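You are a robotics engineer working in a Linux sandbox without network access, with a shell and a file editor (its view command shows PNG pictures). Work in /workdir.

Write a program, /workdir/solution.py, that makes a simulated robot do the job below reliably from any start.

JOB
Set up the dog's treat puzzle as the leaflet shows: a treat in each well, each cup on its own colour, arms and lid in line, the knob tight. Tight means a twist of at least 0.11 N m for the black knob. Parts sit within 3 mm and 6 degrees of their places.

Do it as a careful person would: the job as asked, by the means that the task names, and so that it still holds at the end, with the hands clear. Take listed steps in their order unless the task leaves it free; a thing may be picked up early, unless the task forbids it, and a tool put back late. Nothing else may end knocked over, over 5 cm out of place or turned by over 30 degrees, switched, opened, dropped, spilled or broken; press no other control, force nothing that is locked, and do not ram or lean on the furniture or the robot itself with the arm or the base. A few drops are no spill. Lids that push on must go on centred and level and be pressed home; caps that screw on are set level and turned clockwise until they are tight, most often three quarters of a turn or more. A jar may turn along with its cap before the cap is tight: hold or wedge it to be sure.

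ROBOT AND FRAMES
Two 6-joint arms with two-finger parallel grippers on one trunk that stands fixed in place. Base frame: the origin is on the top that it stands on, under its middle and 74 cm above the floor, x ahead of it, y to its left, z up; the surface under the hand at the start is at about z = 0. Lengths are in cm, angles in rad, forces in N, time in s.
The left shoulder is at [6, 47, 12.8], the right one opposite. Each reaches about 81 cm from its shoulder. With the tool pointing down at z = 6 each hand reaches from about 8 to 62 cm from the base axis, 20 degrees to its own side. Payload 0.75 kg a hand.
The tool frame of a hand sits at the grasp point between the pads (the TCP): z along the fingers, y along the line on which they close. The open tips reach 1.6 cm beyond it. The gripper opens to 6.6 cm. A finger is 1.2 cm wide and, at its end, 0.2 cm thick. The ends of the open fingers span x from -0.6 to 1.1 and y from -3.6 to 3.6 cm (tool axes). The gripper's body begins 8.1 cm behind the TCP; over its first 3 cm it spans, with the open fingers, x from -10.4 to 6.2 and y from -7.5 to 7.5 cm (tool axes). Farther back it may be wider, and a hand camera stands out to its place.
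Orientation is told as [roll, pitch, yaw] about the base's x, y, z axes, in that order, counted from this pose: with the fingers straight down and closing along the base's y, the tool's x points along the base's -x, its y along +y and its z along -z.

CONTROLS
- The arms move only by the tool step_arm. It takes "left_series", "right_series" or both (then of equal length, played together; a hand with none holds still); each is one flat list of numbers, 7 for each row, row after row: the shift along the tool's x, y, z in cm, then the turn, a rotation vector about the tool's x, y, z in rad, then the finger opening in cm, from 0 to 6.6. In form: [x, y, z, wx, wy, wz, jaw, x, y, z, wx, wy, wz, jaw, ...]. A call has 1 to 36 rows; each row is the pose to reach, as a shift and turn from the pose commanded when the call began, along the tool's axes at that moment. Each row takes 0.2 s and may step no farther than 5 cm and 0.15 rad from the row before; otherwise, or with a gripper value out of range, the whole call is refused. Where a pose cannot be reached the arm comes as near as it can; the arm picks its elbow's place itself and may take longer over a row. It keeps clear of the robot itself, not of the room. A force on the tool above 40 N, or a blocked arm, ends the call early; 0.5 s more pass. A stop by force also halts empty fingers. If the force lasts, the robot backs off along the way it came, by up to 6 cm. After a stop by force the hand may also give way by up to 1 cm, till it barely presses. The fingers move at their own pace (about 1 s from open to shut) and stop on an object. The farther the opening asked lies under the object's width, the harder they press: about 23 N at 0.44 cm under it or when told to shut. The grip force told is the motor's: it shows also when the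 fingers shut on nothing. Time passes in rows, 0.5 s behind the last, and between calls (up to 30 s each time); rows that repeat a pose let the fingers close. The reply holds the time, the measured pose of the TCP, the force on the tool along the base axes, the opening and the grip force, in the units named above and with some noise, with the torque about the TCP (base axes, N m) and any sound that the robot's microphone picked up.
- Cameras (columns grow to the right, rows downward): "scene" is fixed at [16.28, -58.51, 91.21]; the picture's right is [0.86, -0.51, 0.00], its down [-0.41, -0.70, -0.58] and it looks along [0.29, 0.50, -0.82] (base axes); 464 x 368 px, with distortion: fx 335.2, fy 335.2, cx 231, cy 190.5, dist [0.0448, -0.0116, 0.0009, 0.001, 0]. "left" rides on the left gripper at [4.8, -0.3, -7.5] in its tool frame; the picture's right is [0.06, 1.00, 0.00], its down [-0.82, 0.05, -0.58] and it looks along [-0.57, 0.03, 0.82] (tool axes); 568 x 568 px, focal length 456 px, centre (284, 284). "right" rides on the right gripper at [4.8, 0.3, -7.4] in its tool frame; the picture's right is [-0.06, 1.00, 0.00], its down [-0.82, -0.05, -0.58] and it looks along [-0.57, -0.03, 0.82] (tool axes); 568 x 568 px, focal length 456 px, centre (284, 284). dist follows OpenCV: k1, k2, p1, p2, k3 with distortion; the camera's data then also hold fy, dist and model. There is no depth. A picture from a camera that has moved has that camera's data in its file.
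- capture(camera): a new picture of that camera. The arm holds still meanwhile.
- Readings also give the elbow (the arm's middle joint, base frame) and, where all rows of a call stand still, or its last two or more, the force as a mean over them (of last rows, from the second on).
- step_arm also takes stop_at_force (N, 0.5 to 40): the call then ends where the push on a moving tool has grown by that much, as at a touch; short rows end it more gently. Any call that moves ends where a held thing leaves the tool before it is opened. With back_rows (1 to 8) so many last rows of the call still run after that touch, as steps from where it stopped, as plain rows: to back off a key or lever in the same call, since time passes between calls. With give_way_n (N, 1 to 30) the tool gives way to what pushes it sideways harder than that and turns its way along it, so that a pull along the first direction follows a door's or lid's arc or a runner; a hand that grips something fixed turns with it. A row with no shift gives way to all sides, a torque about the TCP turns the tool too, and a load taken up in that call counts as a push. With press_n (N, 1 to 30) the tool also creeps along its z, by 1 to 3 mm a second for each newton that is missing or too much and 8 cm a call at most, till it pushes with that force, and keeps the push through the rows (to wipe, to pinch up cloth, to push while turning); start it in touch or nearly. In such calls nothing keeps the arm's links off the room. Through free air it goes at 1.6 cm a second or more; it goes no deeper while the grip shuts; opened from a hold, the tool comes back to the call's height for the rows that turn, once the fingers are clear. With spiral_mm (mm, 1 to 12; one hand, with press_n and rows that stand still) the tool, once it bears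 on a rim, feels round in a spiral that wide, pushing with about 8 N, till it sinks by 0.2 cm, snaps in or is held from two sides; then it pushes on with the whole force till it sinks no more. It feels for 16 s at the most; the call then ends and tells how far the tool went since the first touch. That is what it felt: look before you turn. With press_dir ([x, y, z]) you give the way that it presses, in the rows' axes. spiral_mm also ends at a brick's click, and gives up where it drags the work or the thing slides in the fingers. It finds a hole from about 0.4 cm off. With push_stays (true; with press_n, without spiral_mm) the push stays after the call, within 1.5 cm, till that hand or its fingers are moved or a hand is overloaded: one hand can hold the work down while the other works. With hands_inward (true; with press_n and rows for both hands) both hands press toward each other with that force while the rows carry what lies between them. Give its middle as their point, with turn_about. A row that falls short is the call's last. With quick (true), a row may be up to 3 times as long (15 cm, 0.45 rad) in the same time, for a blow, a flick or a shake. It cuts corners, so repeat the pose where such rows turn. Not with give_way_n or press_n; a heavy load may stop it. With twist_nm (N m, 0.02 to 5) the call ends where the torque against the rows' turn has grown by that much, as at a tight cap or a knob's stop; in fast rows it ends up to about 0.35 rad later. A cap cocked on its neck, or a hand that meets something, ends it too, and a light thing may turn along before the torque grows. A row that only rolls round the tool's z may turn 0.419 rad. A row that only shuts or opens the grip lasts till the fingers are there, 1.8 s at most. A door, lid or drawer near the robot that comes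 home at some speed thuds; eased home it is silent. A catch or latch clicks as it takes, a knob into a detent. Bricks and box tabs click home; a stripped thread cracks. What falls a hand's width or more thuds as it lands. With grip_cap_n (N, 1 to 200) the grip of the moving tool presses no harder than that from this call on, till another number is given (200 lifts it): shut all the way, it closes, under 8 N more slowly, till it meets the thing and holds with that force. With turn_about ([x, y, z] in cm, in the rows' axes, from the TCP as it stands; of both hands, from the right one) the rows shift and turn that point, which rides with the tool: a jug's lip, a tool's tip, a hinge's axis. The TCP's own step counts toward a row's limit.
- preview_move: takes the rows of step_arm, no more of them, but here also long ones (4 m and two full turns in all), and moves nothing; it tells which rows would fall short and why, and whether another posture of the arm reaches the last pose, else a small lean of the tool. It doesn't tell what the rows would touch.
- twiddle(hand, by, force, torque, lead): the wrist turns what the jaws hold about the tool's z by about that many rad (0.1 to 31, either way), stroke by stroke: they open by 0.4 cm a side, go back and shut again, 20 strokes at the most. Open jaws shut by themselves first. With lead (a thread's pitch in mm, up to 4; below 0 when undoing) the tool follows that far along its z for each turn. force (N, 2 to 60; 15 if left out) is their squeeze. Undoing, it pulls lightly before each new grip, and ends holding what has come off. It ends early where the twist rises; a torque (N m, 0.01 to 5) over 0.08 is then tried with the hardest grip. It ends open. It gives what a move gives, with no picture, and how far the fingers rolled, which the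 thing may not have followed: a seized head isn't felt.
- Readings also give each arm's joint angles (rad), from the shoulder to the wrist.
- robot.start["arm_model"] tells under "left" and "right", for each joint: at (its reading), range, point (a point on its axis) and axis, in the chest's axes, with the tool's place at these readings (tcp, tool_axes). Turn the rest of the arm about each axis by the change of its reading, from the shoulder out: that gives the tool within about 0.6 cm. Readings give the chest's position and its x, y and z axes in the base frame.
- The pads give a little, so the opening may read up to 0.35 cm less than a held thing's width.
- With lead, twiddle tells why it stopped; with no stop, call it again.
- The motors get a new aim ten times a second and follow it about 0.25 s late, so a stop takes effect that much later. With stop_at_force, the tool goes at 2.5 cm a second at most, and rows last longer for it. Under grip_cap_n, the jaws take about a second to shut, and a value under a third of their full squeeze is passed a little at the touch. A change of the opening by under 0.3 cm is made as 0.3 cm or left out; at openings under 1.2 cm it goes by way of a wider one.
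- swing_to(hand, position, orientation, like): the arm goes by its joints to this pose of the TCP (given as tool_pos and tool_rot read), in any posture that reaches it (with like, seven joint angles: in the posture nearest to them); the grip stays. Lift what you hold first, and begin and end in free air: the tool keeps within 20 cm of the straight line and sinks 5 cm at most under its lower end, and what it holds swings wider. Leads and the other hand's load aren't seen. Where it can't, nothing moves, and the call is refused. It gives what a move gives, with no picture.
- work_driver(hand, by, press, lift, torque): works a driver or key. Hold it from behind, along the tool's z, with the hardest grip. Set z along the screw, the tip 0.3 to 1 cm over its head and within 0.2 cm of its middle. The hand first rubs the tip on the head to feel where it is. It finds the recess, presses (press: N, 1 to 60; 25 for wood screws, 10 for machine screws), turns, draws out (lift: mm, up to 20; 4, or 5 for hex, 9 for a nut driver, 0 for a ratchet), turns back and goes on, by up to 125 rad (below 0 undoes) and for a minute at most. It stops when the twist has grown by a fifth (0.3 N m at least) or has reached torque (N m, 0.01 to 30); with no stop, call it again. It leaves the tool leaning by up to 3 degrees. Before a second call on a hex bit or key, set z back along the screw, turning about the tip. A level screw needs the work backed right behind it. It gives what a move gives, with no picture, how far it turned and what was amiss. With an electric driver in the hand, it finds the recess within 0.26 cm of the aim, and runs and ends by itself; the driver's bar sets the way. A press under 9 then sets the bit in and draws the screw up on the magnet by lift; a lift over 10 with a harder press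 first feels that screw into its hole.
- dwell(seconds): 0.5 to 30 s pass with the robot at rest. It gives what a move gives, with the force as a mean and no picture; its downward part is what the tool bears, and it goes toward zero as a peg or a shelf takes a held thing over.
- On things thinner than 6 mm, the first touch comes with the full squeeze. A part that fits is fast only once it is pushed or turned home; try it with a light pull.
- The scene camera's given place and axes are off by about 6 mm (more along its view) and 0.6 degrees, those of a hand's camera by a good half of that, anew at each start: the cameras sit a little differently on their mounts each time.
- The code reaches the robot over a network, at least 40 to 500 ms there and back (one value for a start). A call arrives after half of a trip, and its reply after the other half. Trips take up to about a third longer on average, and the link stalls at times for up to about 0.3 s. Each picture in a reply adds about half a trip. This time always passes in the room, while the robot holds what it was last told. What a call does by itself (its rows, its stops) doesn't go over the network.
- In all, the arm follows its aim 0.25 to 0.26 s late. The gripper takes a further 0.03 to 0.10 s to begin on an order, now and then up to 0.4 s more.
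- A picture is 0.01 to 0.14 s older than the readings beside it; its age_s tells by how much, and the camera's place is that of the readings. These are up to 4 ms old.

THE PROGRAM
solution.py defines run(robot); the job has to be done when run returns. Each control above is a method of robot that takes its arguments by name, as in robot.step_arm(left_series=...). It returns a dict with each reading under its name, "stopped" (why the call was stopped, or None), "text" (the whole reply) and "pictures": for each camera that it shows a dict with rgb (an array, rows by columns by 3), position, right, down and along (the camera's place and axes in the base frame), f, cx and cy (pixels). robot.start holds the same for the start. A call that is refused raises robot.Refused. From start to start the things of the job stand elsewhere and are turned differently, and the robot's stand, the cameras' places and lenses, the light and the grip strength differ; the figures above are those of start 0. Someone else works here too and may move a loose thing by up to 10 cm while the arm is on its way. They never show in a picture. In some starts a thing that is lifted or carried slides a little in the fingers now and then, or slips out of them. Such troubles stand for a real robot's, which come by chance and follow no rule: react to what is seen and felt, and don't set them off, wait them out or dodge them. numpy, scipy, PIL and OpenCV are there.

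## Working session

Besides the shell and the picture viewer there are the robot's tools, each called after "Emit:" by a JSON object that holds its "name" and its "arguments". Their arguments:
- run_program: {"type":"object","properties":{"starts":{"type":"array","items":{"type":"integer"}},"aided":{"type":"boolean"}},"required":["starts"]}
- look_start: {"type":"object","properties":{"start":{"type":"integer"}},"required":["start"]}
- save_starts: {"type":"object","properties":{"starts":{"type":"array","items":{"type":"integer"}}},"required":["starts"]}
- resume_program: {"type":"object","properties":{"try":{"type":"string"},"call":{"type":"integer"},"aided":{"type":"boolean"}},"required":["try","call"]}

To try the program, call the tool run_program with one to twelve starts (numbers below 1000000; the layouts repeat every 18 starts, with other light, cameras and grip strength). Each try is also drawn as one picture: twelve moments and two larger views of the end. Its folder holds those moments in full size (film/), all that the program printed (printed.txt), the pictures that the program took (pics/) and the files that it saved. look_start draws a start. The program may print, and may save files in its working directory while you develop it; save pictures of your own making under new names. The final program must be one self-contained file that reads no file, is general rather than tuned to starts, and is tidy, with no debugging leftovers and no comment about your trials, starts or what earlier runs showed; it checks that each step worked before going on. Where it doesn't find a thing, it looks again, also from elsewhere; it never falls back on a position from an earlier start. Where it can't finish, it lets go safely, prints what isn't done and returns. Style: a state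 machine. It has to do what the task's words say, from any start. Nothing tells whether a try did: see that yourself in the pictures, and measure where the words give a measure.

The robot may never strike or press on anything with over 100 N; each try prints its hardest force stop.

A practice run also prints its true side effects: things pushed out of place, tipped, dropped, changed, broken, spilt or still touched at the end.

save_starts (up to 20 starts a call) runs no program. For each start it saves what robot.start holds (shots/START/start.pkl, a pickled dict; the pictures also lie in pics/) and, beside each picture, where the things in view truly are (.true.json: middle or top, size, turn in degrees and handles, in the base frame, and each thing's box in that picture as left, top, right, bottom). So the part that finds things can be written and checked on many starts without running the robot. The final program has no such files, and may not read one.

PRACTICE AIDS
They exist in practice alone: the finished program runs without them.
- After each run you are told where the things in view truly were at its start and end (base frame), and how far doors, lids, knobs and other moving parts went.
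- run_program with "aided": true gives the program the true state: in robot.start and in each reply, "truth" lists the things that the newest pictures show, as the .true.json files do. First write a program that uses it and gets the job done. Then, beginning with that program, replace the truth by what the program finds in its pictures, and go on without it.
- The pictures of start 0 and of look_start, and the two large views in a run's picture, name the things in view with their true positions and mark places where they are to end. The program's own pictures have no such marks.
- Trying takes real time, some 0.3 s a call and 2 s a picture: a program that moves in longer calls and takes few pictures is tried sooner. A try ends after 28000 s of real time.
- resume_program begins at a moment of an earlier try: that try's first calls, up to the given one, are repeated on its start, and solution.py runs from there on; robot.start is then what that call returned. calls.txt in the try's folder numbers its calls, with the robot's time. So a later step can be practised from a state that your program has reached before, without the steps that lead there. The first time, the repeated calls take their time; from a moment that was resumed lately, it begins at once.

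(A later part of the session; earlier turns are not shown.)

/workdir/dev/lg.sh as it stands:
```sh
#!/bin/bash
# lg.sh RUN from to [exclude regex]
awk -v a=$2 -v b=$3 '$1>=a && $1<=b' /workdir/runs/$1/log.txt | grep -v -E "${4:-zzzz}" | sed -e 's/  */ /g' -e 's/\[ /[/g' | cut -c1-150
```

Emit:
{"name": "run_program", "arguments": {"starts": [1,2,4,7,8,9,10,12,13,14,15,17]}}

```text
start 1: the program ran to its end; ended at 403 s after 274 calls; force stops 0; side effects: none; picture: runs/024_start1/film.png
truly, at the start (base frame, cm): puzzle board middle [31.6, -3.6, 5.2], turned 136.0 degrees; red puzzle cup middle [46.5, -60.6, 1.9], turned 146.0 degrees; yellow puzzle cup middle [22.0, -40.0, 1.9], turned -116.0 degrees; blue puzzle cup middle [25.5, -48.5, 1.9], turned 99.0 degrees; green puzzle cup middle [34.1, -29.5, 1.9], turned -80.0 degrees; white spacer middle [36.1, 48.1, 0.5], turned -139.0 degrees; orange puzzle arm middle [43.0, 23.0, 1.2], turned -90.0 degrees; teal puzzle arm middle [30.8, 19.7, 1.2], turned 173.0 degrees; purple puzzle lid middle [17.1, 32.5, 0.6], turned -124.0 degrees; round dog treat middle [43.5, -28.1, 1.2], turned -90.0 degrees; round dog treat middle [43.2, -33.4, 1.2], turned -90.0 degrees; round dog treat middle [43.2, -38.5, 1.2], turned -90.0 degrees; round dog treat middle [43.0, -44.1, 1.2], turned -90.0 degrees; round dog treat middle [49.0, -27.7, 1.2], turned -90.0 degrees; round dog treat middle [48.6, -33.5, 1.2], turned -90.0 degrees; round dog treat middle [49.0, -38.7, 1.2], turned -90.0 degrees
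truly, at the end (base frame, cm): puzzle board middle [31.6, -3.6, 5.2], turned 136.0 degrees; red puzzle cup middle [46.5, -60.6, 1.9], turned 146.0 degrees; yellow puzzle cup middle [22.0, -40.0, 1.9], turned -116.0 degrees; blue puzzle cup middle [25.5, -48.5, 1.9], turned 99.0 degrees; green puzzle cup middle [34.1, -29.5, 1.9], turned -80.0 degrees; white spacer middle [31.6, -3.6, 2.8], turned 155.0 degrees; orange puzzle arm middle [31.6, -3.7, 4.4], turned -46.0 degrees; teal puzzle arm middle [31.6, -3.7, 6.7], turned 126.0 degrees; purple puzzle lid middle [31.6, -3.6, 8.4], turned 146.0 degrees; round dog treat middle [49.0, -27.7, 1.2], turned -90.0 degrees; round dog treat middle [48.6, -33.5, 1.2], turned -90.0 degrees; round dog treat middle [49.0, -38.7, 1.2], turned -90.0 degrees; round dog treat middle [48.9, -44.4, 1.2], turned -90.0 degrees; black knob middle [32.8, 27.3, 1.4], turned 164.0 degrees; steel treat tray middle [46.0, -36.1, 0.5], turned -90.0 degrees
[273] no hand can turn the orange arm
[274] Not done: knob on the post; treat in the red well; treat in the yellow well; treat in the blue well; treat in the green well; red cup on its colour; yellow cup on its colour; blue cup on its colour; green cup on its colour; knob tight
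calls 274 robot time 402.7 real 441

start 2: the program ran to its end; ended at 1361 s after 737 calls; force stops 0; side effects: none; picture: runs/024_start2/film.png
truly, at the start (base frame, cm): puzzle board middle [35.0, 0.0, 5.2], turned -90.0 degrees; yellow puzzle cup middle [13.1, -9.9, 1.9], turned -77.0 degrees; blue puzzle cup middle [20.2, -17.9, 1.9], turned 120.0 degrees; green puzzle cup middle [30.2, -21.0, 1.9], turned 87.0 degrees; white spacer middle [50.2, 32.7, 0.5], turned -5.0 degrees; orange puzzle arm middle [42.5, 26.6, 1.2], turned -85.0 degrees; teal puzzle arm middle [25.9, 25.2, 1.2], turned 162.0 degrees; purple puzzle lid middle [20.7, 44.0, 0.6], turned 54.0 degrees; round dog treat middle [40.5, -24.6, 1.2], turned -90.0 degrees; round dog treat middle [40.2, -29.8, 1.2], turned -90.0 degrees; round dog treat middle [40.2, -34.9, 1.2], turned -90.0 degrees; round dog treat middle [40.0, -40.5, 1.2], turned -90.0 degrees; round dog treat middle [46.0, -24.1, 1.2], turned -90.0 degrees; round dog treat middle [45.5, -29.9, 1.2], turned -90.0 degrees; round dog treat middle [46.0, -35.2, 1.2], turned -90.0 degrees; round dog treat middle [45.9, -40.8, 1.2], turned -90.0 degrees
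truly, at the end (base frame, cm): puzzle board middle [34.9, 0.1, 5.2], turned -90.0 degrees; red puzzle cup middle [28.7, 11.7, 4.2], turned -117.0 degrees; yellow puzzle cup middle [28.8, -11.5, 4.2], turned -84.0 degrees; blue puzzle cup middle [41.0, -11.5, 4.2], turned 57.0 degrees; green puzzle cup middle [41.1, 11.5, 4.2], turned -166.0 degrees; orange puzzle arm middle [34.9, 0.1, 4.4], turned -162.0 degrees; teal puzzle arm middle [34.9, 0.1, 6.7], turned 13.0 degrees; purple puzzle lid middle [34.9, 0.1, 8.4], turned -90.0 degrees; round dog treat middle [40.0, 1.2, 6.8], turned -146.0 degrees; round dog treat middle [30.2, -1.3, 6.8], turned -114.0 degrees; black knob middle [34.9, 0.1, 10.5], turned 77.0 degrees; steel treat tray middle [43.0, -32.5, 0.5], turned -90.0 degrees; dog treat tin middle [65.0, -54.0, 6.5], turned -115.0 degrees
[507] the treat isn't where it was
[737] The puzzle is set up.
calls 737 robot time 1360.9 real 1685

start 4: the program ran to its end; ended at 1131 s after 632 calls; force stops 0; side effects: none; picture: runs/024_start4/film.png
truly, at the start (base frame, cm): puzzle board middle [34.2, -3.1, 5.2], turned 5.0 degrees; red puzzle cup middle [34.6, -54.2, 1.9], turned 28.0 degrees; yellow puzzle cup middle [27.9, -24.0, 1.9], turned -69.0 degrees; blue puzzle cup middle [57.6, -29.8, 1.9], turned -129.0 degrees; green puzzle cup middle [15.4, -34.1, 1.9], turned -140.0 degrees; white spacer middle [28.6, 31.2, 0.5], turned 113.0 degrees; orange puzzle arm middle [30.3, 18.6, 1.2], turned -97.0 degrees; teal puzzle arm middle [34.7, 49.4, 1.2], turned 38.0 degrees; purple puzzle lid middle [50.8, 37.5, 0.6], turned 121.0 degrees; round dog treat middle [39.0, -28.4, 1.2], turned -82.0 degrees; round dog treat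 middle [39.4, -33.6, 1.2], turned -82.0 degrees; round dog treat middle [40.2, -38.7, 1.2], turned -82.0 degrees; round dog treat middle [40.8, -44.3, 1.2], turned -82.0 degrees; round dog treat middle [44.3, -27.2, 1.2], turned -82.0 degrees; round dog treat middle [44.7, -33.0, 1.2], turned -82.0 degrees; round dog treat middle [45.9, -38.1, 1.2], turned -82.0 degrees
truly, at the end (base frame, cm): puzzle board middle [34.2, -3.1, 5.2], turned 5.0 degrees; red puzzle cup middle [23.3, -10.3, 4.2], turned 110.0 degrees; yellow puzzle cup middle [46.1, -8.3, 4.2], turned -12.0 degrees; blue puzzle cup middle [45.2, 4.1, 4.2], turned -33.0 degrees; green puzzle cup middle [22.2, 2.1, 4.2], turned -78.0 degrees; orange puzzle arm middle [34.2, -3.1, 4.4], turned 5.0 degrees; teal puzzle arm middle [34.2, -3.2, 6.7], turned 5.0 degrees; purple puzzle lid middle [34.2, -3.2, 8.4], turned -175.0 degrees; black knob middle [34.2, -3.1, 10.5], turned -141.0 degrees; steel treat tray middle [42.6, -35.9, 0.5], turned -82.0 degrees; dog treat tin middle [65.0, -54.0, 6.5], turned -115.0 degrees
[270] the knob has moved
[632] The puzzle is set up.
calls 632 robot time 1131.2 real 1435

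start 7: the program ran to its end; ended at 1293 s after 803 calls; force stops 0; side effects: none; picture: runs/024_start7/film.png
truly, at the start (base frame, cm): puzzle board middle [35.2, -0.3, 5.2], turned -169.0 degrees; red puzzle cup middle [52.1, -53.0, 1.9], turned -4.0 degrees; yellow puzzle cup middle [36.4, -31.5, 1.9], turned -167.0 degrees; blue puzzle cup middle [26.3, -26.6, 1.9], turned 22.0 degrees; green puzzle cup middle [36.2, -49.7, 1.9], turned -74.0 degrees; white spacer middle [28.7, 44.1, 0.5], turned 177.0 degrees; orange puzzle arm middle [44.4, 26.4, 1.2], turned -92.0 degrees; teal puzzle arm middle [27.7, 30.6, 1.2], turned 3.0 degrees; purple puzzle lid middle [60.7, 32.1, 0.6], turned 88.0 degrees; round dog treat middle [45.5, -24.6, 1.2], turned -90.0 degrees; round dog treat middle [45.2, -29.8, 1.2], turned -90.0 degrees; round dog treat middle [45.2, -34.9, 1.2], turned -90.0 degrees; round dog treat middle [45.0, -40.6, 1.2], turned -90.0 degrees; round dog treat middle [51.0, -24.1, 1.2], turned -90.0 degrees; round dog treat middle [50.5, -29.9, 1.2], turned -90.0 degrees; round dog treat middle [51.0, -35.2, 1.2], turned -90.0 degrees
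truly, at the end (base frame, cm): puzzle board middle [35.0, -0.6, 5.2], turned -170.0 degrees; red puzzle cup middle [45.2, 7.7, 4.2], turned 103.0 degrees; yellow puzzle cup middle [22.6, 3.4, 4.2], turned -93.0 degrees; blue puzzle cup middle [24.9, -8.8, 4.2], turned 54.0 degrees; green puzzle cup middle [13.8, -27.3, 1.9], turned -66.0 degrees; white spacer middle [35.1, -0.6, 2.8], turned 126.0 degrees; orange puzzle arm middle [35.0, -0.6, 4.4], turned 12.0 degrees; teal puzzle arm middle [35.0, -0.6, 6.7], turned 11.0 degrees; purple puzzle lid middle [35.0, -0.6, 8.4], turned -169.0 degrees; round dog treat middle [47.7, -4.4, 3.1], turned -53.0 degrees; black knob middle [35.0, -0.6, 10.5], turned 79.0 degrees; steel treat tray middle [48.0, -32.5, 0.5], turned -90.0 degrees
[91] the orange arm has moved
[489] the treat isn't where it was
[647] the right hand was stopped: stopped in row 5 (right hand): the held thing left the tool; the commanded pose is now the measured one
[687] the right hand was stopped: stopped in row 7 (right hand): the held thing left the tool; the commanded pose is now the measured one
[713] the green cup isn't where it was
[720] the green cup isn't where it was
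[727] the green cup isn't where it was
[758] the green cup doesn't go down
[774] the green cup doesn't go down
[787] the green cup isn't where it was
[794] the green cup isn't where it was
[801] the green cup isn't where it was
[801] this step keeps failing
[803] Not done: green cup on its colour
calls 803 robot time 1293.0 real 1666

start 8: the program ran to its end; ended at 1130 s after 713 calls; force stops 0; side effects: none; picture: runs/024_start8/film.png
truly, at the start (base frame, cm): puzzle board middle [34.4, 6.3, 5.2], turned -18.0 degrees; red puzzle cup middle [36.2, -52.1, 1.9], turned -81.0 degrees; yellow puzzle cup middle [27.0, -29.0, 1.9], turned 96.0 degrees; blue puzzle cup middle [51.8, -43.5, 1.9], turned -162.0 degrees; green puzzle cup middle [25.2, -16.5, 1.9], turned 79.0 degrees; white spacer middle [49.6, 30.9, 0.5], turned 55.0 degrees; orange puzzle arm middle [38.3, 32.5, 1.2], turned -100.0 degrees; teal puzzle arm middle [21.2, 38.6, 1.2], turned 91.0 degrees; purple puzzle lid middle [61.9, 33.5, 0.6], turned 167.0 degrees; round dog treat middle [40.4, -17.8, 1.2], turned -89.0 degrees; round dog treat middle [40.3, -23.0, 1.2], turned -89.0 degrees; round dog treat middle [40.4, -28.2, 1.2], turned -89.0 degrees; round dog treat middle [40.4, -33.8, 1.2], turned -89.0 degrees; round dog treat middle [45.9, -17.2, 1.2], turned -89.0 degrees; round dog treat middle [45.6, -23.0, 1.2], turned -89.0 degrees; round dog treat middle [46.2, -28.2, 1.2], turned -89.0 degrees
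truly, at the end (base frame, cm): puzzle board middle [34.4, 6.3, 5.2], turned -18.0 degrees; red puzzle cup middle [21.5, 4.1, 4.2], turned -75.0 degrees; yellow puzzle cup middle [43.5, -3.1, 4.2], turned 121.0 degrees; blue puzzle cup middle [47.3, 8.6, 4.2], turned -94.0 degrees; green puzzle cup middle [25.4, 15.7, 4.2], turned 94.0 degrees; white spacer middle [34.3, 6.3, 2.8], turned 19.0 degrees; orange puzzle arm middle [34.3, 6.3, 4.4], turned -19.0 degrees; teal puzzle arm middle [34.3, 6.3, 6.7], turned -19.0 degrees; purple puzzle lid middle [34.4, 6.4, 8.4], turned 162.0 degrees; black knob middle [34.4, 6.3, 10.5], turned 141.0 degrees; steel treat tray middle [43.2, -25.7, 0.5], turned -89.0 degrees
[170] the left hand doesn't come to rest where it should
[298] the knob doesn't go down
[514] the treat isn't where it was
[588] the yellow cup isn't where it was
[713] The puzzle is set up.
calls 713 robot time 1129.7 real 1503

start 9: the program ran to its end; ended at 1111 s after 673 calls; force stops 0; side effects: none; picture: runs/024_start9/film.png
truly, at the start (base frame, cm): puzzle board middle [29.7, -10.3, 5.2], turned 0.0 degrees; red puzzle cup middle [32.5, -59.4, 1.9], turned -30.0 degrees; yellow puzzle cup middle [19.3, -35.6, 1.9], turned 67.0 degrees; blue puzzle cup middle [28.1, -32.6, 1.9], turned -163.0 degrees; green puzzle cup middle [65.9, -26.1, 1.9], turned -101.0 degrees; white spacer middle [46.9, 13.6, 0.5], turned -96.0 degrees; orange puzzle arm middle [25.7, 26.3, 1.2], turned -73.0 degrees; teal puzzle arm middle [28.3, 9.0, 1.2], turned -7.0 degrees; purple puzzle lid middle [24.0, 40.0, 0.6], turned 173.0 degrees; round dog treat middle [42.1, -28.8, 1.2], turned -93.0 degrees; round dog treat middle [41.5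, -34.0, 1.2], turned -93.0 degrees; round dog treat middle [41.2, -39.1, 1.2], turned -93.0 degrees; round dog treat middle [40.7, -44.7, 1.2], turned -93.0 degrees; round dog treat middle [47.6, -28.6, 1.2], turned -93.0 degrees; round dog treat middle [46.8, -34.3, 1.2], turned -93.0 degrees; round dog treat middle [47.0, -39.6, 1.2], turned -93.0 degrees
truly, at the end (base frame, cm): puzzle board middle [29.5, -9.8, 5.2], turned 0.0 degrees; yellow puzzle cup middle [40.9, -16.1, 4.2], turned 23.0 degrees; blue puzzle cup middle [41.0, -3.7, 4.2], turned -145.0 degrees; green puzzle cup middle [18.1, -3.5, 4.2], turned 105.0 degrees; white spacer middle [29.5, -9.8, 2.8], turned -142.0 degrees; orange puzzle arm middle [29.5, -9.8, 4.4], turned 180.0 degrees; teal puzzle arm middle [29.5, -9.7, 6.7], turned -1.0 degrees; purple puzzle lid middle [29.5, -9.8, 8.4], turned 0.0 degrees; round dog treat middle [18.0, -16.0, 3.1], turned -18.0 degrees; black knob middle [29.5, -9.8, 10.5], turned 140.0 degrees; steel treat tray middle [44.1, -36.8, 0.5], turned -93.0 degrees
[77] the spacer doesn't go down
[429] the treat has moved
[673] The puzzle is set up.
calls 673 robot time 1110.8 real 1512

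start 10: the program ran to its end; ended at 956 s after 624 calls; force stops 0; side effects: none; picture: runs/024_start10/film.png
truly, at the start (base frame, cm): puzzle board middle [32.5, 5.1, 5.2], turned -6.0 degrees; red puzzle cup middle [33.5, -49.9, 1.9], turned -144.0 degrees; yellow puzzle cup middle [22.7, -12.9, 1.9], turned -115.0 degrees; blue puzzle cup middle [53.4, -37.4, 1.9], turned 110.0 degrees; green puzzle cup middle [50.5, -18.2, 1.9], turned -16.0 degrees; white spacer middle [50.9, 31.5, 0.5], turned 67.0 degrees; orange puzzle arm middle [42.6, 23.9, 1.2], turned 9.0 degrees; teal puzzle arm middle [27.2, 37.0, 1.2], turned -89.0 degrees; purple puzzle lid middle [65.5, 32.1, 0.6], turned 118.0 degrees; round dog treat middle [36.4, -20.6, 1.2], turned -90.0 degrees; round dog treat middle [36.1, -25.9, 1.2], turned -90.0 degrees; round dog treat middle [36.1, -31.0, 1.2], turned -90.0 degrees; round dog treat middle [35.8, -36.6, 1.2], turned -90.0 degrees; round dog treat middle [41.9, -20.2, 1.2], turned -90.0 degrees; round dog treat middle [41.4, -26.0, 1.2], turned -90.0 degrees; round dog treat middle [41.8, -31.3, 1.2], turned -90.0 degrees
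truly, at the end (base frame, cm): puzzle board middle [32.6, 5.0, 5.2], turned -6.0 degrees; red puzzle cup middle [39.1, -29.4, 2.7], turned 168.0 degrees; yellow puzzle cup middle [22.7, -12.9, 1.9], turned -115.0 degrees; blue puzzle cup middle [53.4, -37.4, 1.9], turned 110.0 degrees; green puzzle cup middle [50.5, -18.2, 1.9], turned -16.0 degrees; orange puzzle arm middle [32.6, 5.0, 4.4], turned -4.0 degrees; teal puzzle arm middle [32.6, 5.1, 6.7], turned -4.0 degrees; purple puzzle lid middle [32.6, 5.1, 8.4], turned 176.0 degrees; round dog treat middle [43.2, -2.4, 3.1], turned -82.0 degrees; round dog treat middle [21.6, 12.3, 3.1], turned -83.0 degrees; round dog treat middle [44.6, 10.0, 3.1], turned 27.0 degrees; round dog treat middle [20.4, 0.0, 3.1], turned -71.0 degrees; black knob middle [32.6, 5.0, 10.5], turned -127.0 degrees; steel treat tray middle [38.9, -28.6, 0.5], turned -90.0 degrees
[169] the left hand was stopped: stopped in row 12 (left hand): the held thing left the tool; the commanded pose is now the measured one
[431] the treat isn't where it was
[538] the right hand was stopped: stopped in row 10 (right hand): the held thing left the tool; the commanded pose is now the measured one
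[622] no red cup can be found
[624] Not done: red cup on its colour; yellow cup on its colour; blue cup on its colour; green cup on its colour
calls 624 robot time 955.9 real 1265

start 12: the program ran to its end; ended at 1183 s after 685 calls; force stops 0; side effects: none; picture: runs/024_start12/film.png
truly, at the start (base frame, cm): puzzle board middle [34.2, 5.2, 5.2], turned -168.0 degrees; red puzzle cup middle [27.8, -19.7, 1.9], turned 135.0 degrees; yellow puzzle cup middle [63.7, -20.0, 1.9], turned 83.0 degrees; blue puzzle cup middle [17.5, -26.0, 1.9], turned -173.0 degrees; green puzzle cup middle [24.9, -39.7, 1.9], turned 69.0 degrees; white spacer middle [27.3, 56.1, 0.5], turned 22.0 degrees; orange puzzle arm middle [40.6, 34.3, 1.2], turned -66.0 degrees; teal puzzle arm middle [16.3, 27.9, 1.2], turned -143.0 degrees; purple puzzle lid middle [65.4, 40.1, 0.6], turned -170.0 degrees; round dog treat middle [40.0, -18.5, 1.2], turned -86.0 degrees; round dog treat middle [40.1, -23.7, 1.2], turned -86.0 degrees; round dog treat middle [40.4, -28.8, 1.2], turned -86.0 degrees; round dog treat middle [40.6, -34.4, 1.2], turned -86.0 degrees; round dog treat middle [45.5, -17.7, 1.2], turned -86.0 degrees; round dog treat middle [45.4, -23.5, 1.2], turned -86.0 degrees; round dog treat middle [46.2, -28.7, 1.2], turned -86.0 degrees
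truly, at the end (base frame, cm): puzzle board middle [34.2, 5.2, 5.2], turned -168.0 degrees; red puzzle cup middle [44.2, 13.7, 4.2], turned 136.0 degrees; yellow puzzle cup middle [21.6, 8.9, 4.2], turned 87.0 degrees; blue puzzle cup middle [24.2, -3.3, 4.2], turned -166.0 degrees; green puzzle cup middle [46.7, 1.6, 4.2], turned -174.0 degrees; white spacer middle [34.2, 5.2, 2.8], turned -59.0 degrees; orange puzzle arm middle [34.1, 5.2, 4.4], turned 12.0 degrees; teal puzzle arm middle [34.2, 5.2, 6.7], turned 12.0 degrees; purple puzzle lid middle [34.2, 5.2, 8.4], turned -168.0 degrees; black knob middle [34.2, 5.2, 10.5], turned 103.0 degrees; steel treat tray middle [43.1, -26.2, 0.5], turned -86.0 degrees
[409] the treat isn't where it was
[685] The puzzle is set up.
calls 685 robot time 1183.2 real 1474

start 13: the program ran to its end; ended at 932 s after 584 calls; force stops 0; side effects: none; picture: runs/024_start13/film.png
truly, at the start (base frame, cm): puzzle board middle [36.8, 1.0, 5.2], turned 69.0 degrees; red puzzle cup middle [21.2, -42.3, 1.9], turned 91.0 degrees; yellow puzzle cup middle [11.5, -30.8, 1.9], turned 113.0 degrees; blue puzzle cup middle [20.8, -32.2, 1.9], turned -178.0 degrees; green puzzle cup middle [29.0, -29.7, 1.9], turned -70.0 degrees; white spacer middle [40.6, 23.7, 0.5], turned -66.0 degrees; orange puzzle arm middle [13.8, 26.0, 1.2], turned 54.0 degrees; teal puzzle arm middle [37.8, 35.5, 1.2], turned 33.0 degrees; purple puzzle lid middle [26.4, 54.9, 0.6], turned -177.0 degrees; round dog treat middle [40.5, -24.6, 1.2], turned -90.0 degrees; round dog treat middle [40.2, -29.8, 1.2], turned -90.0 degrees; round dog treat middle [40.2, -34.9, 1.2], turned -90.0 degrees; round dog treat middle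 [40.0, -40.6, 1.2], turned -90.0 degrees; round dog treat middle [46.0, -24.1, 1.2], turned -90.0 degrees; round dog treat middle [45.5, -29.9, 1.2], turned -90.0 degrees; round dog treat middle [46.0, -35.2, 1.2], turned -90.0 degrees
truly, at the end (base frame, cm): puzzle board middle [36.7, 1.1, 5.2], turned 69.0 degrees; red puzzle cup middle [21.2, -42.3, 1.9], turned 91.0 degrees; yellow puzzle cup middle [11.5, -30.8, 1.9], turned 113.0 degrees; blue puzzle cup middle [20.8, -32.2, 1.9], turned -178.0 degrees; green puzzle cup middle [29.0, -29.7, 1.9], turned -70.0 degrees; orange puzzle arm middle [36.7, 1.1, 4.4], turned 69.0 degrees; teal puzzle arm middle [36.7, 1.2, 6.7], turned -111.0 degrees; purple puzzle lid middle [36.7, 1.1, 8.4], turned 69.0 degrees; round dog treat middle [46.0, -24.1, 1.2], turned -90.0 degrees; round dog treat middle [34.9, 14.0, 3.1], turned -80.0 degrees; round dog treat middle [46.6, 9.8, 3.1], turned -39.0 degrees; black knob middle [36.7, 1.1, 10.5], turned -153.0 degrees; steel treat tray middle [43.0, -32.5, 0.5], turned -90.0 degrees; dog treat tin middle [65.0, -54.0, 6.5], turned -115.0 degrees
[459] the treat isn't where it was
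[526] the treat has moved
[533] the treat has moved
[540] the treat has moved
[547] the treat has moved
[554] the treat has moved
[561] the treat has moved
[568] the treat has moved
[575] the treat has moved
[582] the treat has moved
[582] this step keeps failing
[584] Not done: treat in the green well; red cup on its colour; yellow cup on its colour; blue cup on its colour; green cup on its colour
calls 584 robot time 931.6 real 1621

start 14: the program ran to its end; ended at 926 s after 578 calls; force stops 0; side effects: none; picture: runs/024_start14/film.png
truly, at the start (base frame, cm): puzzle board middle [27.9, 9.5, 5.2], turned 165.0 degrees; red puzzle cup middle [52.6, -41.2, 1.9], turned 12.0 degrees; yellow puzzle cup middle [22.1, -18.3, 1.9], turned 96.0 degrees; blue puzzle cup middle [53.3, -24.2, 1.9], turned 107.0 degrees; green puzzle cup middle [31.5, -45.1, 1.9], turned 129.0 degrees; white spacer middle [54.9, 46.1, 0.5], turned 85.0 degrees; orange puzzle arm middle [31.9, 35.2, 1.2], turned -108.0 degrees; teal puzzle arm middle [26.0, 59.7, 1.2], turned -91.0 degrees; purple puzzle lid middle [45.9, 38.9, 0.6], turned -90.0 degrees; round dog treat middle [38.2, -14.4, 1.2], turned -94.0 degrees; round dog treat middle [37.6, -19.6, 1.2], turned -94.0 degrees; round dog treat middle [37.3, -24.7, 1.2], turned -94.0 degrees; round dog treat middle [36.7, -30.3, 1.2], turned -94.0 degrees; round dog treat middle [43.8, -14.3, 1.2], turned -94.0 degrees; round dog treat middle [42.9, -20.1, 1.2], turned -94.0 degrees; round dog treat middle [43.0, -25.3, 1.2], turned -94.0 degrees
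truly, at the end (base frame, cm): puzzle board middle [28.0, 9.5, 5.2], turned 165.0 degrees; red puzzle cup middle [52.6, -41.2, 1.9], turned 12.0 degrees; yellow puzzle cup middle [22.1, -18.3, 1.9], turned 96.0 degrees; blue puzzle cup middle [53.3, -24.2, 1.9], turned 107.0 degrees; green puzzle cup middle [31.5, -45.1, 1.9], turned 129.0 degrees; white spacer middle [28.0, 9.5, 2.8], turned 25.0 degrees; orange puzzle arm middle [27.9, 9.6, 4.4], turned -17.0 degrees; teal puzzle arm middle [27.9, 9.6, 6.7], turned 167.0 degrees; purple puzzle lid middle [28.0, 9.6, 8.4], turned -15.0 degrees; round dog treat middle [18.3, 18.6, 3.1], turned -95.0 degrees; round dog treat middle [15.3, 6.3, 3.1], turned -22.0 degrees; round dog treat middle [40.6, 12.6, 3.1], turned -12.0 degrees; black knob middle [28.0, 9.5, 10.5], turned -67.0 degrees; steel treat tray middle [40.2, -22.5, 0.5], turned -94.0 degrees
[160] the teal arm has moved
[165] the teal arm isn't where it was
[321] the board isn't where it was
[330] the board isn't where it was
[388] the board isn't where it was
[576] no hand can turn the orange arm
[578] Not done: red cup on its colour; yellow cup on its colour; blue cup on its colour; green cup on its colour
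calls 578 robot time 925.7 real 1275

start 15: the program ran to its end; ended at 1061 s after 593 calls; force stops 0; side effects: none; picture: runs/024_start15/film.png
truly, at the start (base frame, cm): puzzle board middle [28.1, -5.9, 5.2], turned 149.0 degrees; yellow puzzle cup middle [51.0, -11.1, 1.9], turned 105.0 degrees; blue puzzle cup middle [23.7, -50.8, 1.9], turned 67.0 degrees; green puzzle cup middle [19.1, -37.6, 1.9], turned -78.0 degrees; orange puzzle arm middle [45.9, 24.5, 1.2], turned 9.0 degrees; teal puzzle arm middle [24.8, 20.8, 1.2], turned -78.0 degrees; purple puzzle lid middle [42.0, 46.4, 0.6], turned 121.0 degrees; round dog treat middle [49.4, -33.3, 1.2], turned -103.0 degrees; round dog treat middle [48.0, -38.3, 1.2], turned -103.0 degrees; round dog treat middle [46.9, -43.3, 1.2], turned -103.0 degrees; round dog treat middle [45.4, -48.7, 1.2], turned -103.0 degrees; round dog treat middle [54.9, -34.1, 1.2], turned -103.0 degrees; round dog treat middle [53.2, -39.6, 1.2], turned -103.0 degrees; round dog treat middle [52.4, -44.8, 1.2], turned -103.0 degrees; round dog treat middle [51.1, -50.3, 1.2], turned -103.0 degrees; black knob middle [28.8, 35.9, 1.4], turned -104.0 degrees
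truly, at the end (base frame, cm): puzzle board middle [28.1, -5.9, 5.2], turned 149.0 degrees; red puzzle cup middle [41.2, -6.6, 4.2], turned -57.0 degrees; yellow puzzle cup middle [21.3, 5.2, 4.2], turned 105.0 degrees; blue puzzle cup middle [15.1, -5.4, 4.2], turned 127.0 degrees; green puzzle cup middle [34.9, -17.1, 4.2], turned -52.0 degrees; orange puzzle arm middle [28.1, -6.0, 4.4], turned -30.0 degrees; teal puzzle arm middle [28.1, -6.0, 6.7], turned -31.0 degrees; purple puzzle lid middle [28.2, -6.0, 8.4], turned 149.0 degrees; black knob middle [28.1, -5.9, 10.5], turned -137.0 degrees; steel treat tray middle [50.1, -41.6, 0.5], turned -103.0 degrees
[284] the board isn't where it was
[552] the red cup doesn't sit on its colour
[593] The puzzle is set up.
calls 593 robot time 1061.3 real 1439

start 17: the program ran to its end; ended at 812 s after 564 calls; force stops 0; side effects: none; picture: runs/024_start17/film.png
truly, at the start (base frame, cm): puzzle board middle [20.4, -2.2, 5.2], turned 76.0 degrees; red puzzle cup middle [19.5, -24.8, 1.9], turned 111.0 degrees; yellow puzzle cup middle [46.4, -9.4, 1.9], turned 25.0 degrees; blue puzzle cup middle [64.8, -27.7, 1.9], turned -171.0 degrees; green puzzle cup middle [28.5, -38.9, 1.9], turned -76.0 degrees; white spacer middle [29.3, 38.1, 0.5], turned 114.0 degrees; orange puzzle arm middle [41.5, 13.1, 1.2], turned -124.0 degrees; teal puzzle arm middle [35.0, 25.2, 1.2], turned -179.0 degrees; purple puzzle lid middle [53.6, 33.8, 0.6], turned -103.0 degrees; round dog treat middle [40.7, -26.6, 1.2], turned -86.0 degrees; round dog treat middle [40.8, -31.8, 1.2], turned -86.0 degrees; round dog treat middle [41.2, -36.9, 1.2], turned -86.0 degrees; round dog treat middle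 [41.4, -42.5, 1.2], turned -86.0 degrees; round dog treat middle [46.1, -25.7, 1.2], turned -86.0 degrees; round dog treat middle [46.1, -31.5, 1.2], turned -86.0 degrees; round dog treat middle [47.0, -36.7, 1.2], turned -86.0 degrees
truly, at the end (base frame, cm): puzzle board middle [20.4, -2.2, 5.2], turned 76.0 degrees; red puzzle cup middle [23.6, -14.8, 4.2], turned 128.0 degrees; yellow puzzle cup middle [29.2, 7.5, 4.2], turned 5.0 degrees; blue puzzle cup middle [17.0, 10.4, 4.2], turned -95.0 degrees; green puzzle cup middle [11.6, -11.9, 4.2], turned -31.0 degrees; orange puzzle arm middle [20.4, -2.2, 4.4], turned -103.0 degrees; teal puzzle arm middle [20.4, -2.1, 6.7], turned 77.0 degrees; purple puzzle lid middle [20.4, -2.3, 8.4], turned 77.0 degrees; black knob middle [20.4, -2.2, 10.5], turned -54.0 degrees; steel treat tray middle [43.8, -34.3, 0.5], turned -86.0 degrees
[564] The puzzle is set up.
calls 564 robot time 811.5 real 1161
```

```bash
cd /workdir && grep -E "inspect (orange|teal|lid)|SQUARE|LOCATE|SEE_STACK|PRINT|REACH_KNOB|REVIEW" runs/024_start2/log.txt | sed -e 's/  */ /g' | awk '$1>260' | sed -e 's/off \[.*\] yaw/yaw/' | cut -c1-100 | head -90
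```

```text
 279 inspect teal arm seen 0.00 match 0.00 yaw 0.2 +-57.3
 279 inspect orange arm seen 0.00 match 0.00 yaw 0.2 +-57.3
 281 inspect teal arm seen 0.00 match 0.00 yaw 0.2 +-57.3
 281 inspect orange arm seen 0.00 match 0.00 yaw 0.2 +-57.3
 290 inspect lid seen 0.51 match 1.00 yaw 0.0 +-0.1
 290 inspect teal arm seen 0.01 match 0.67 yaw 3.7 +-0.5
 290 inspect orange arm seen 0.00 match 0.00 yaw 0.2 +-57.3
 290 inspect lid seen 0.51 match 1.00 yaw 0.0 +-0.1
 290 LOCATE knob on the post 
 307 inspect lid seen 0.27 match 1.00 yaw -0.1 +-0.1
 307 inspect teal arm seen 0.00 match 0.00 yaw 0.2 +-57.3
 307 inspect orange arm seen 0.00 match 0.00 yaw 0.2 +-57.3
 309 inspect lid seen 0.26 match 1.00 yaw -0.1 +-0.1
 309 inspect teal arm seen 0.00 match 0.00 yaw 0.2 +-57.3
 309 inspect orange arm seen 0.00 match 0.00 yaw 0.2 +-57.3
 316 inspect lid seen 0.40 match 1.00 yaw 0.5 +-0.1
 316 inspect teal arm seen 0.00 match 0.00 yaw 0.2 +-57.3
 316 inspect orange arm seen 0.00 match 0.00 yaw 0.2 +-57.3
 316 REACH_KNOB 
 388 SEE_STACK 
 391 inspect lid seen 0.52 match 0.99 yaw 0.6 +-0.1
 391 inspect teal arm seen 0.23 match 1.00 yaw -2.4 +-0.1
 391 inspect orange arm seen 0.21 match 1.00 yaw -2.3 +-0.1
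 391 LOCATE treat in the red well 
 406 inspect lid seen 0.03 match 1.00 yaw 0.7 +-0.4
 406 inspect teal arm seen 0.05 match 1.00 yaw -3.9 +-0.2
 406 inspect orange arm seen 0.06 match 0.87 yaw -3.6 +-0.2
 408 inspect lid seen 0.00 match 0.00 yaw 0.7 +-57.3
 408 inspect teal arm seen 0.00 match 0.00 yaw -3.9 +-57.3
 408 inspect orange arm seen 0.04 match 0.80 yaw -3.7 +-0.3
 419 inspect lid seen 0.08 match 1.00 yaw 0.8 +-0.3
 419 inspect teal arm seen 0.06 match 0.94 yaw -3.5 +-0.2
 419 inspect orange arm seen 0.06 match 0.57 yaw -3.4 +-0.2
 419 SQUARE orange arm on the post 
 431 SEE_STACK 
 433 inspect lid seen 0.53 match 0.96 yaw 3.4 +-0.1
 433 inspect teal arm seen 0.23 match 1.00 yaw 0.3 +-0.1
 433 inspect orange arm seen 0.21 match 1.00 yaw 0.4 +-0.1
 433 LOCATE treat in the yellow well 
 448 inspect lid seen 0.28 match 1.00 yaw 3.8 +-0.1
 448 inspect teal arm seen 0.10 match 1.00 yaw 0.9 +-0.2
 448 inspect orange arm seen 0.11 match 1.00 yaw 1.1 +-0.2
 450 inspect lid seen 0.18 match 1.00 yaw 4.0 +-0.2
 450 inspect teal arm seen 0.11 match 1.00 yaw 0.6 +-0.2
 450 inspect orange arm seen 0.13 match 1.00 yaw 0.1 +-0.2
 455 inspect lid seen 0.44 match 1.00 yaw 3.6 +-0.1
 455 inspect teal arm seen 0.18 match 1.00 yaw 0.3 +-0.1
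 455 inspect orange arm seen 0.19 match 1.00 yaw 0.3 +-0.1
 455 LOCATE treat in the blue well 
 468 inspect lid seen 0.01 match 1.00 yaw 0.9 +-5.3
 468 inspect teal arm seen 0.03 match 1.00 yaw 0.4 +-0.3
 468 inspect orange arm seen 0.07 match 0.71 yaw -0.3 +-0.4
 470 inspect lid seen 0.00 match 0.00 yaw 3.6 +-57.3
 470 inspect teal arm seen 0.00 match 0.00 yaw 0.4 +-57.3
 470 inspect orange arm seen 0.02 match 1.00 yaw -0.1 +-0.3
 475 inspect lid seen 0.03 match 1.00 yaw 2.0 +-0.9
 475 inspect teal arm seen 0.05 match 1.00 yaw 0.5 +-0.2
 475 inspect orange arm seen 0.07 match 0.78 yaw -0.5 +-0.3
 475 SQUARE lid on the post 
 487 SEE_STACK 
 489 inspect lid seen 0.53 match 0.90 yaw 0.3 +-0.1
 489 inspect teal arm seen 0.20 match 0.14 yaw -11.4 +-0.4
 489 inspect orange arm seen 0.21 match 0.00 yaw -0.5 +-57.3
 491 inspect lid seen 0.67 match 0.99 yaw 0.3 +-0.1
 491 inspect teal arm seen 0.17 match 0.19 yaw -11.9 +-0.5
 491 inspect orange arm seen 0.22 match 0.02 yaw -0.3 +-0.6
 493 inspect lid seen 0.59 match 0.98 yaw 0.5 +-0.1
 493 inspect teal arm seen 0.19 match 0.15 yaw -11.5 +-0.7
 493 inspect orange arm seen 0.21 match 0.02 yaw 2.0 +-0.9
 498 inspect lid seen 0.41 match 0.92 yaw 0.3 +-0.1
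 498 inspect teal arm seen 0.23 match 0.02 yaw 1.3 +-0.8
 498 inspect orange arm seen 0.22 match 0.00 yaw -0.5 +-57.3
 500 inspect lid seen 0.35 match 1.00 yaw 0.3 +-0.1
 500 inspect teal arm seen 0.24 match 0.12 yaw -15.3 +-0.5
 500 inspect orange arm seen 0.21 match 0.04 yaw -0.8 +-0.8
 502 inspect lid seen 0.52 match 0.91 yaw 0.4 +-0.1
 502 inspect teal arm seen 0.18 match 0.16 yaw -12.0 +-0.6
 502 inspect orange arm seen 0.21 match 0.02 yaw 0.5 +-0.9
 502 LOCATE treat in the green well 
 507 PRINT the treat isn't where it was
 509 LOCATE treat in the green well 
 568 inspect lid seen 0.00 match 0.00 yaw 0.4 +-57.3
 568 inspect teal arm seen 0.03 match 0.00 yaw 0.5 +-57.3
 568 inspect orange arm seen 0.07 match 0.00 yaw -0.5 +-57.3
 570 inspect lid seen 0.00 match 0.00 yaw 0.4 +-57.3
 570 inspect teal arm seen 0.00 match 0.00 yaw 0.5 +-57.3
 570 inspect orange arm seen 0.03 match 0.00 yaw -0.5 +-57.3
 579 inspect lid seen 0.04 match 0.71 yaw 0.3 +-0.2
 579 inspect teal arm seen 0.06 match 0.00 yaw 0.5 +-57.3
 579 inspect orange arm seen 0.09 match 0.00 yaw -0.5 +-57.3
```

View /workdir/runs/024_start2/film.png

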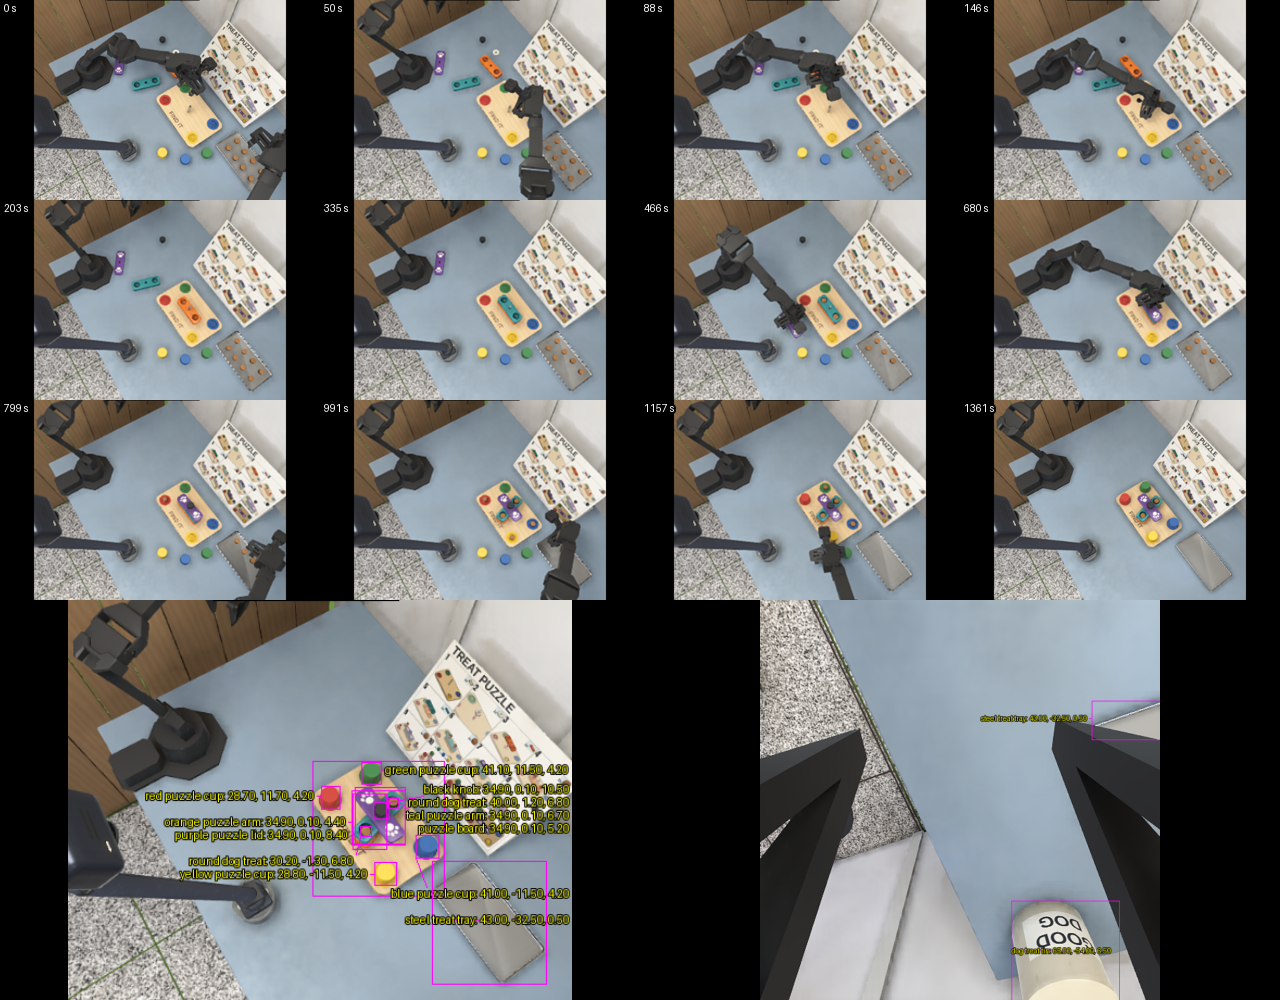

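```bash
cd /workdir && dev/lg.sh 024_start2 419 433 'inspect'; dev/lg.sh 024_start2 475 489 'inspect'; sed -n '476,489p' runs/024_start2/calls.txt | cut -c1-330; python3 dev/vw.py 024_start2 479 489- 491- 498-
```

```text
 419 board right OK seen 0.24 match 1.00 tw [-0.01 0.04 -0.09] [0. -0.1 0.2] slack 0.016 strain 3 [34.57 0.36] -89.9
 419 NEXT_STEP 
 419 SQUARE orange arm on the post 
 424 board left OK seen 0.36 match 1.00 tw [-0. 0. -0.06] [-0. -0.1 -0.2] slack 0.014 strain 2 [34.57 0.36] -90.0
 425 nudge z 13.33 miss [0.07 -0.14 0.14] ang 0.8 
 425 settle n=1 [0.07 -0.14 0.14] bias [4. 0. -18. 1. 19. 1.]
 427 nudge z 3.85 miss [-0.04 0.04 -0.24] ang 0.4 
 427 settle n=1 [-0.04 0.04 -0.24] bias [2. -2. -6. -1. 8. 1.]
 428 jaw (10.0,) 4.77 calls 1 tips 3.79
 429 swing -1.57 twist -0.05 [34.55 0.12 5.47]
 430 jaw (6.6,) 6.58 calls 1 tips 3.61
 431 SEE_STACK 
 433 board left OK seen 0.22 match 1.00 tw [0.01 0.07 0.04] [-0.1 -0. -0.1] slack 0.015 strain 1 [34.58 0.38] -90.0
 433 NEXT_STEP 
 433 LOCATE treat in the yellow well 
 433 PLAN 
 433 APPROACH right yaw 0.30 tilt 0.12 along 0.0 cost 0.09 spot None
 475 board right OK seen 0.21 match 1.00 tw [0.03 0.05 0.02] [0. -0. 0.] slack 0.032 strain 1 [34.68 0.38] -90.2
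 475 NEXT_STEP 
 475 SQUARE lid on the post 
 480 board left OK seen 0.31 match 1.00 tw [-0.11 -0. -0.07] [0. 0. 0.] slack 0.017 strain 3 [34.63 0.36] -90.2
 481 nudge z 13.77 miss [-0.04 -0.02 -0.01] ang 0.9 
 481 settle n=1 [-0.04 -0.02 -0.01] bias [-0. 2. -16. 4. 14. -6.]
 483 nudge z 8.30 miss [-0.08 -0.01 -0.05] ang 0.3 
 483 settle n=1 [-0.08 -0.01 -0.05] bias [-1. 1. -12. 2. 10. -6.]
 484 jaw (10.0,) 4.75 calls 1 tips 7.82
 485 swing -1.58 twist 0.03 [34.47 0.46 9.72]
 486 jaw (6.6,) 6.56 calls 1 tips 8.28
 487 SEE_STACK 
 489 board left OK seen 0.21 match 0.94 tw [-0.06 0.01 0.08] [-0.1 0. 0.1] slack 0.016 strain 3 [34.58 0.37] -90.1
476 860.5 s step_arm
477 861.5 s step_arm
478 867.3 s step_arm
479 869.1 s step_arm
480 869.5 s capture
481 871.2 s step_arm
482 873.4 s step_arm
483 874.7 s step_arm
484 877.3 s step_arm
485 878.4 s step_arm
486 879.8 s step_arm
487 882.1 s step_arm
488 886.9 s step_arm
489 887.3 s captureTraceback (most recent call last):
  File "/workdir/dev/vw.py", line 36, in <module>
    c,*crop=a.split(':'); r=R[int(c)]; crop=[int(x) for x in crop[0].split(',')] if crop else None
                            ~^^^^^^^^
KeyError: 479
```

View /workdir/dev/v.png

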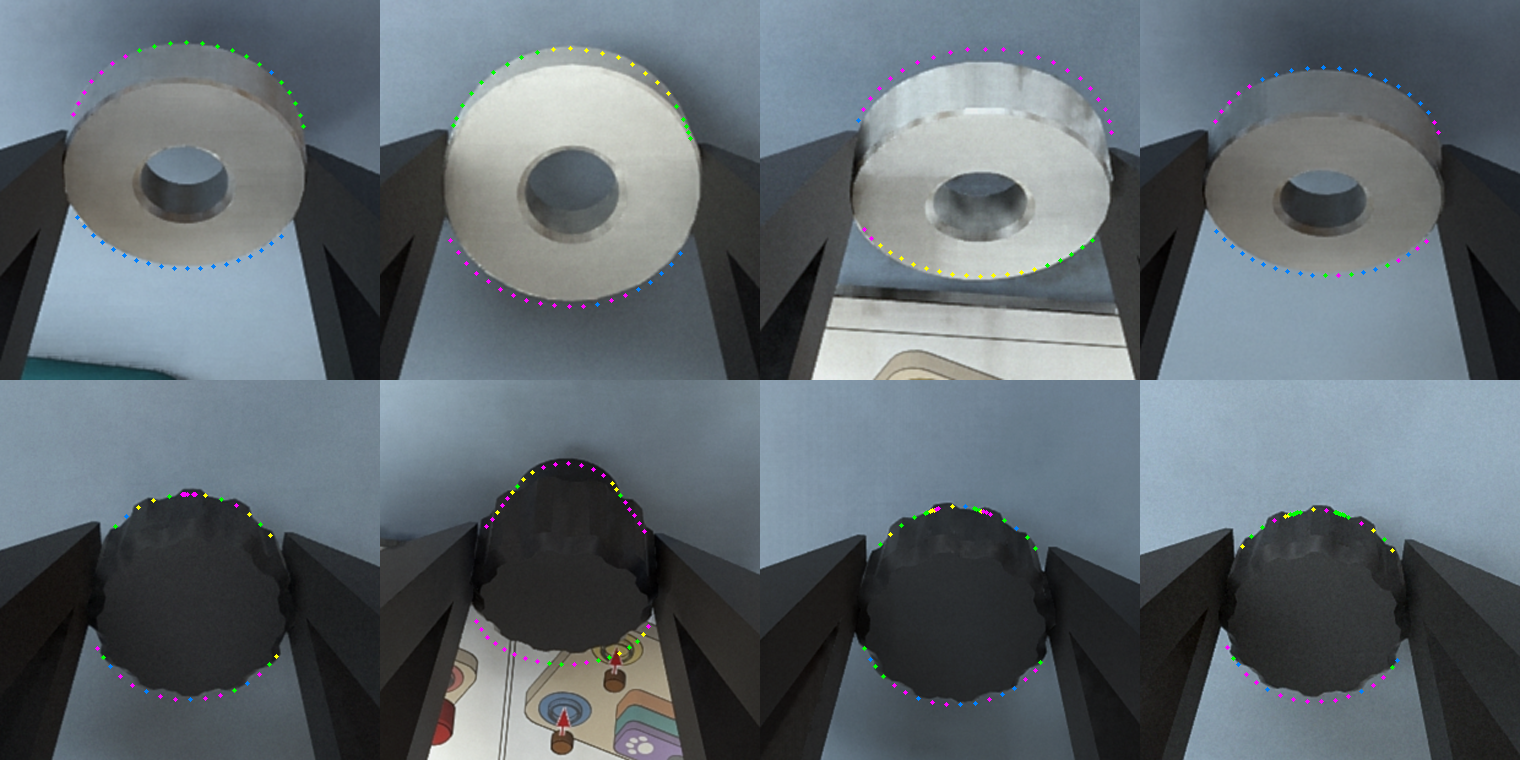

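```bash
cd /workdir && python3 dev/vw.py 024_start2 468- 470- 475- 480- 489- 491- 498- 500-; ls runs/024_start2 runs/024_start2/film | head -40
```

```text
runs/024_start2:
calls.txt
film
film.png
log.pkl
log.txt
pics
printed.txt
solution.py

runs/024_start2/film:
00_0s.png
01_50s.png
02_88s.png
03_146s.png
04_203s.png
05_335s.png
06_466s.png
07_680s.png
08_799s.png
09_991s.png
10_1157s.png
11_1361s.png
```

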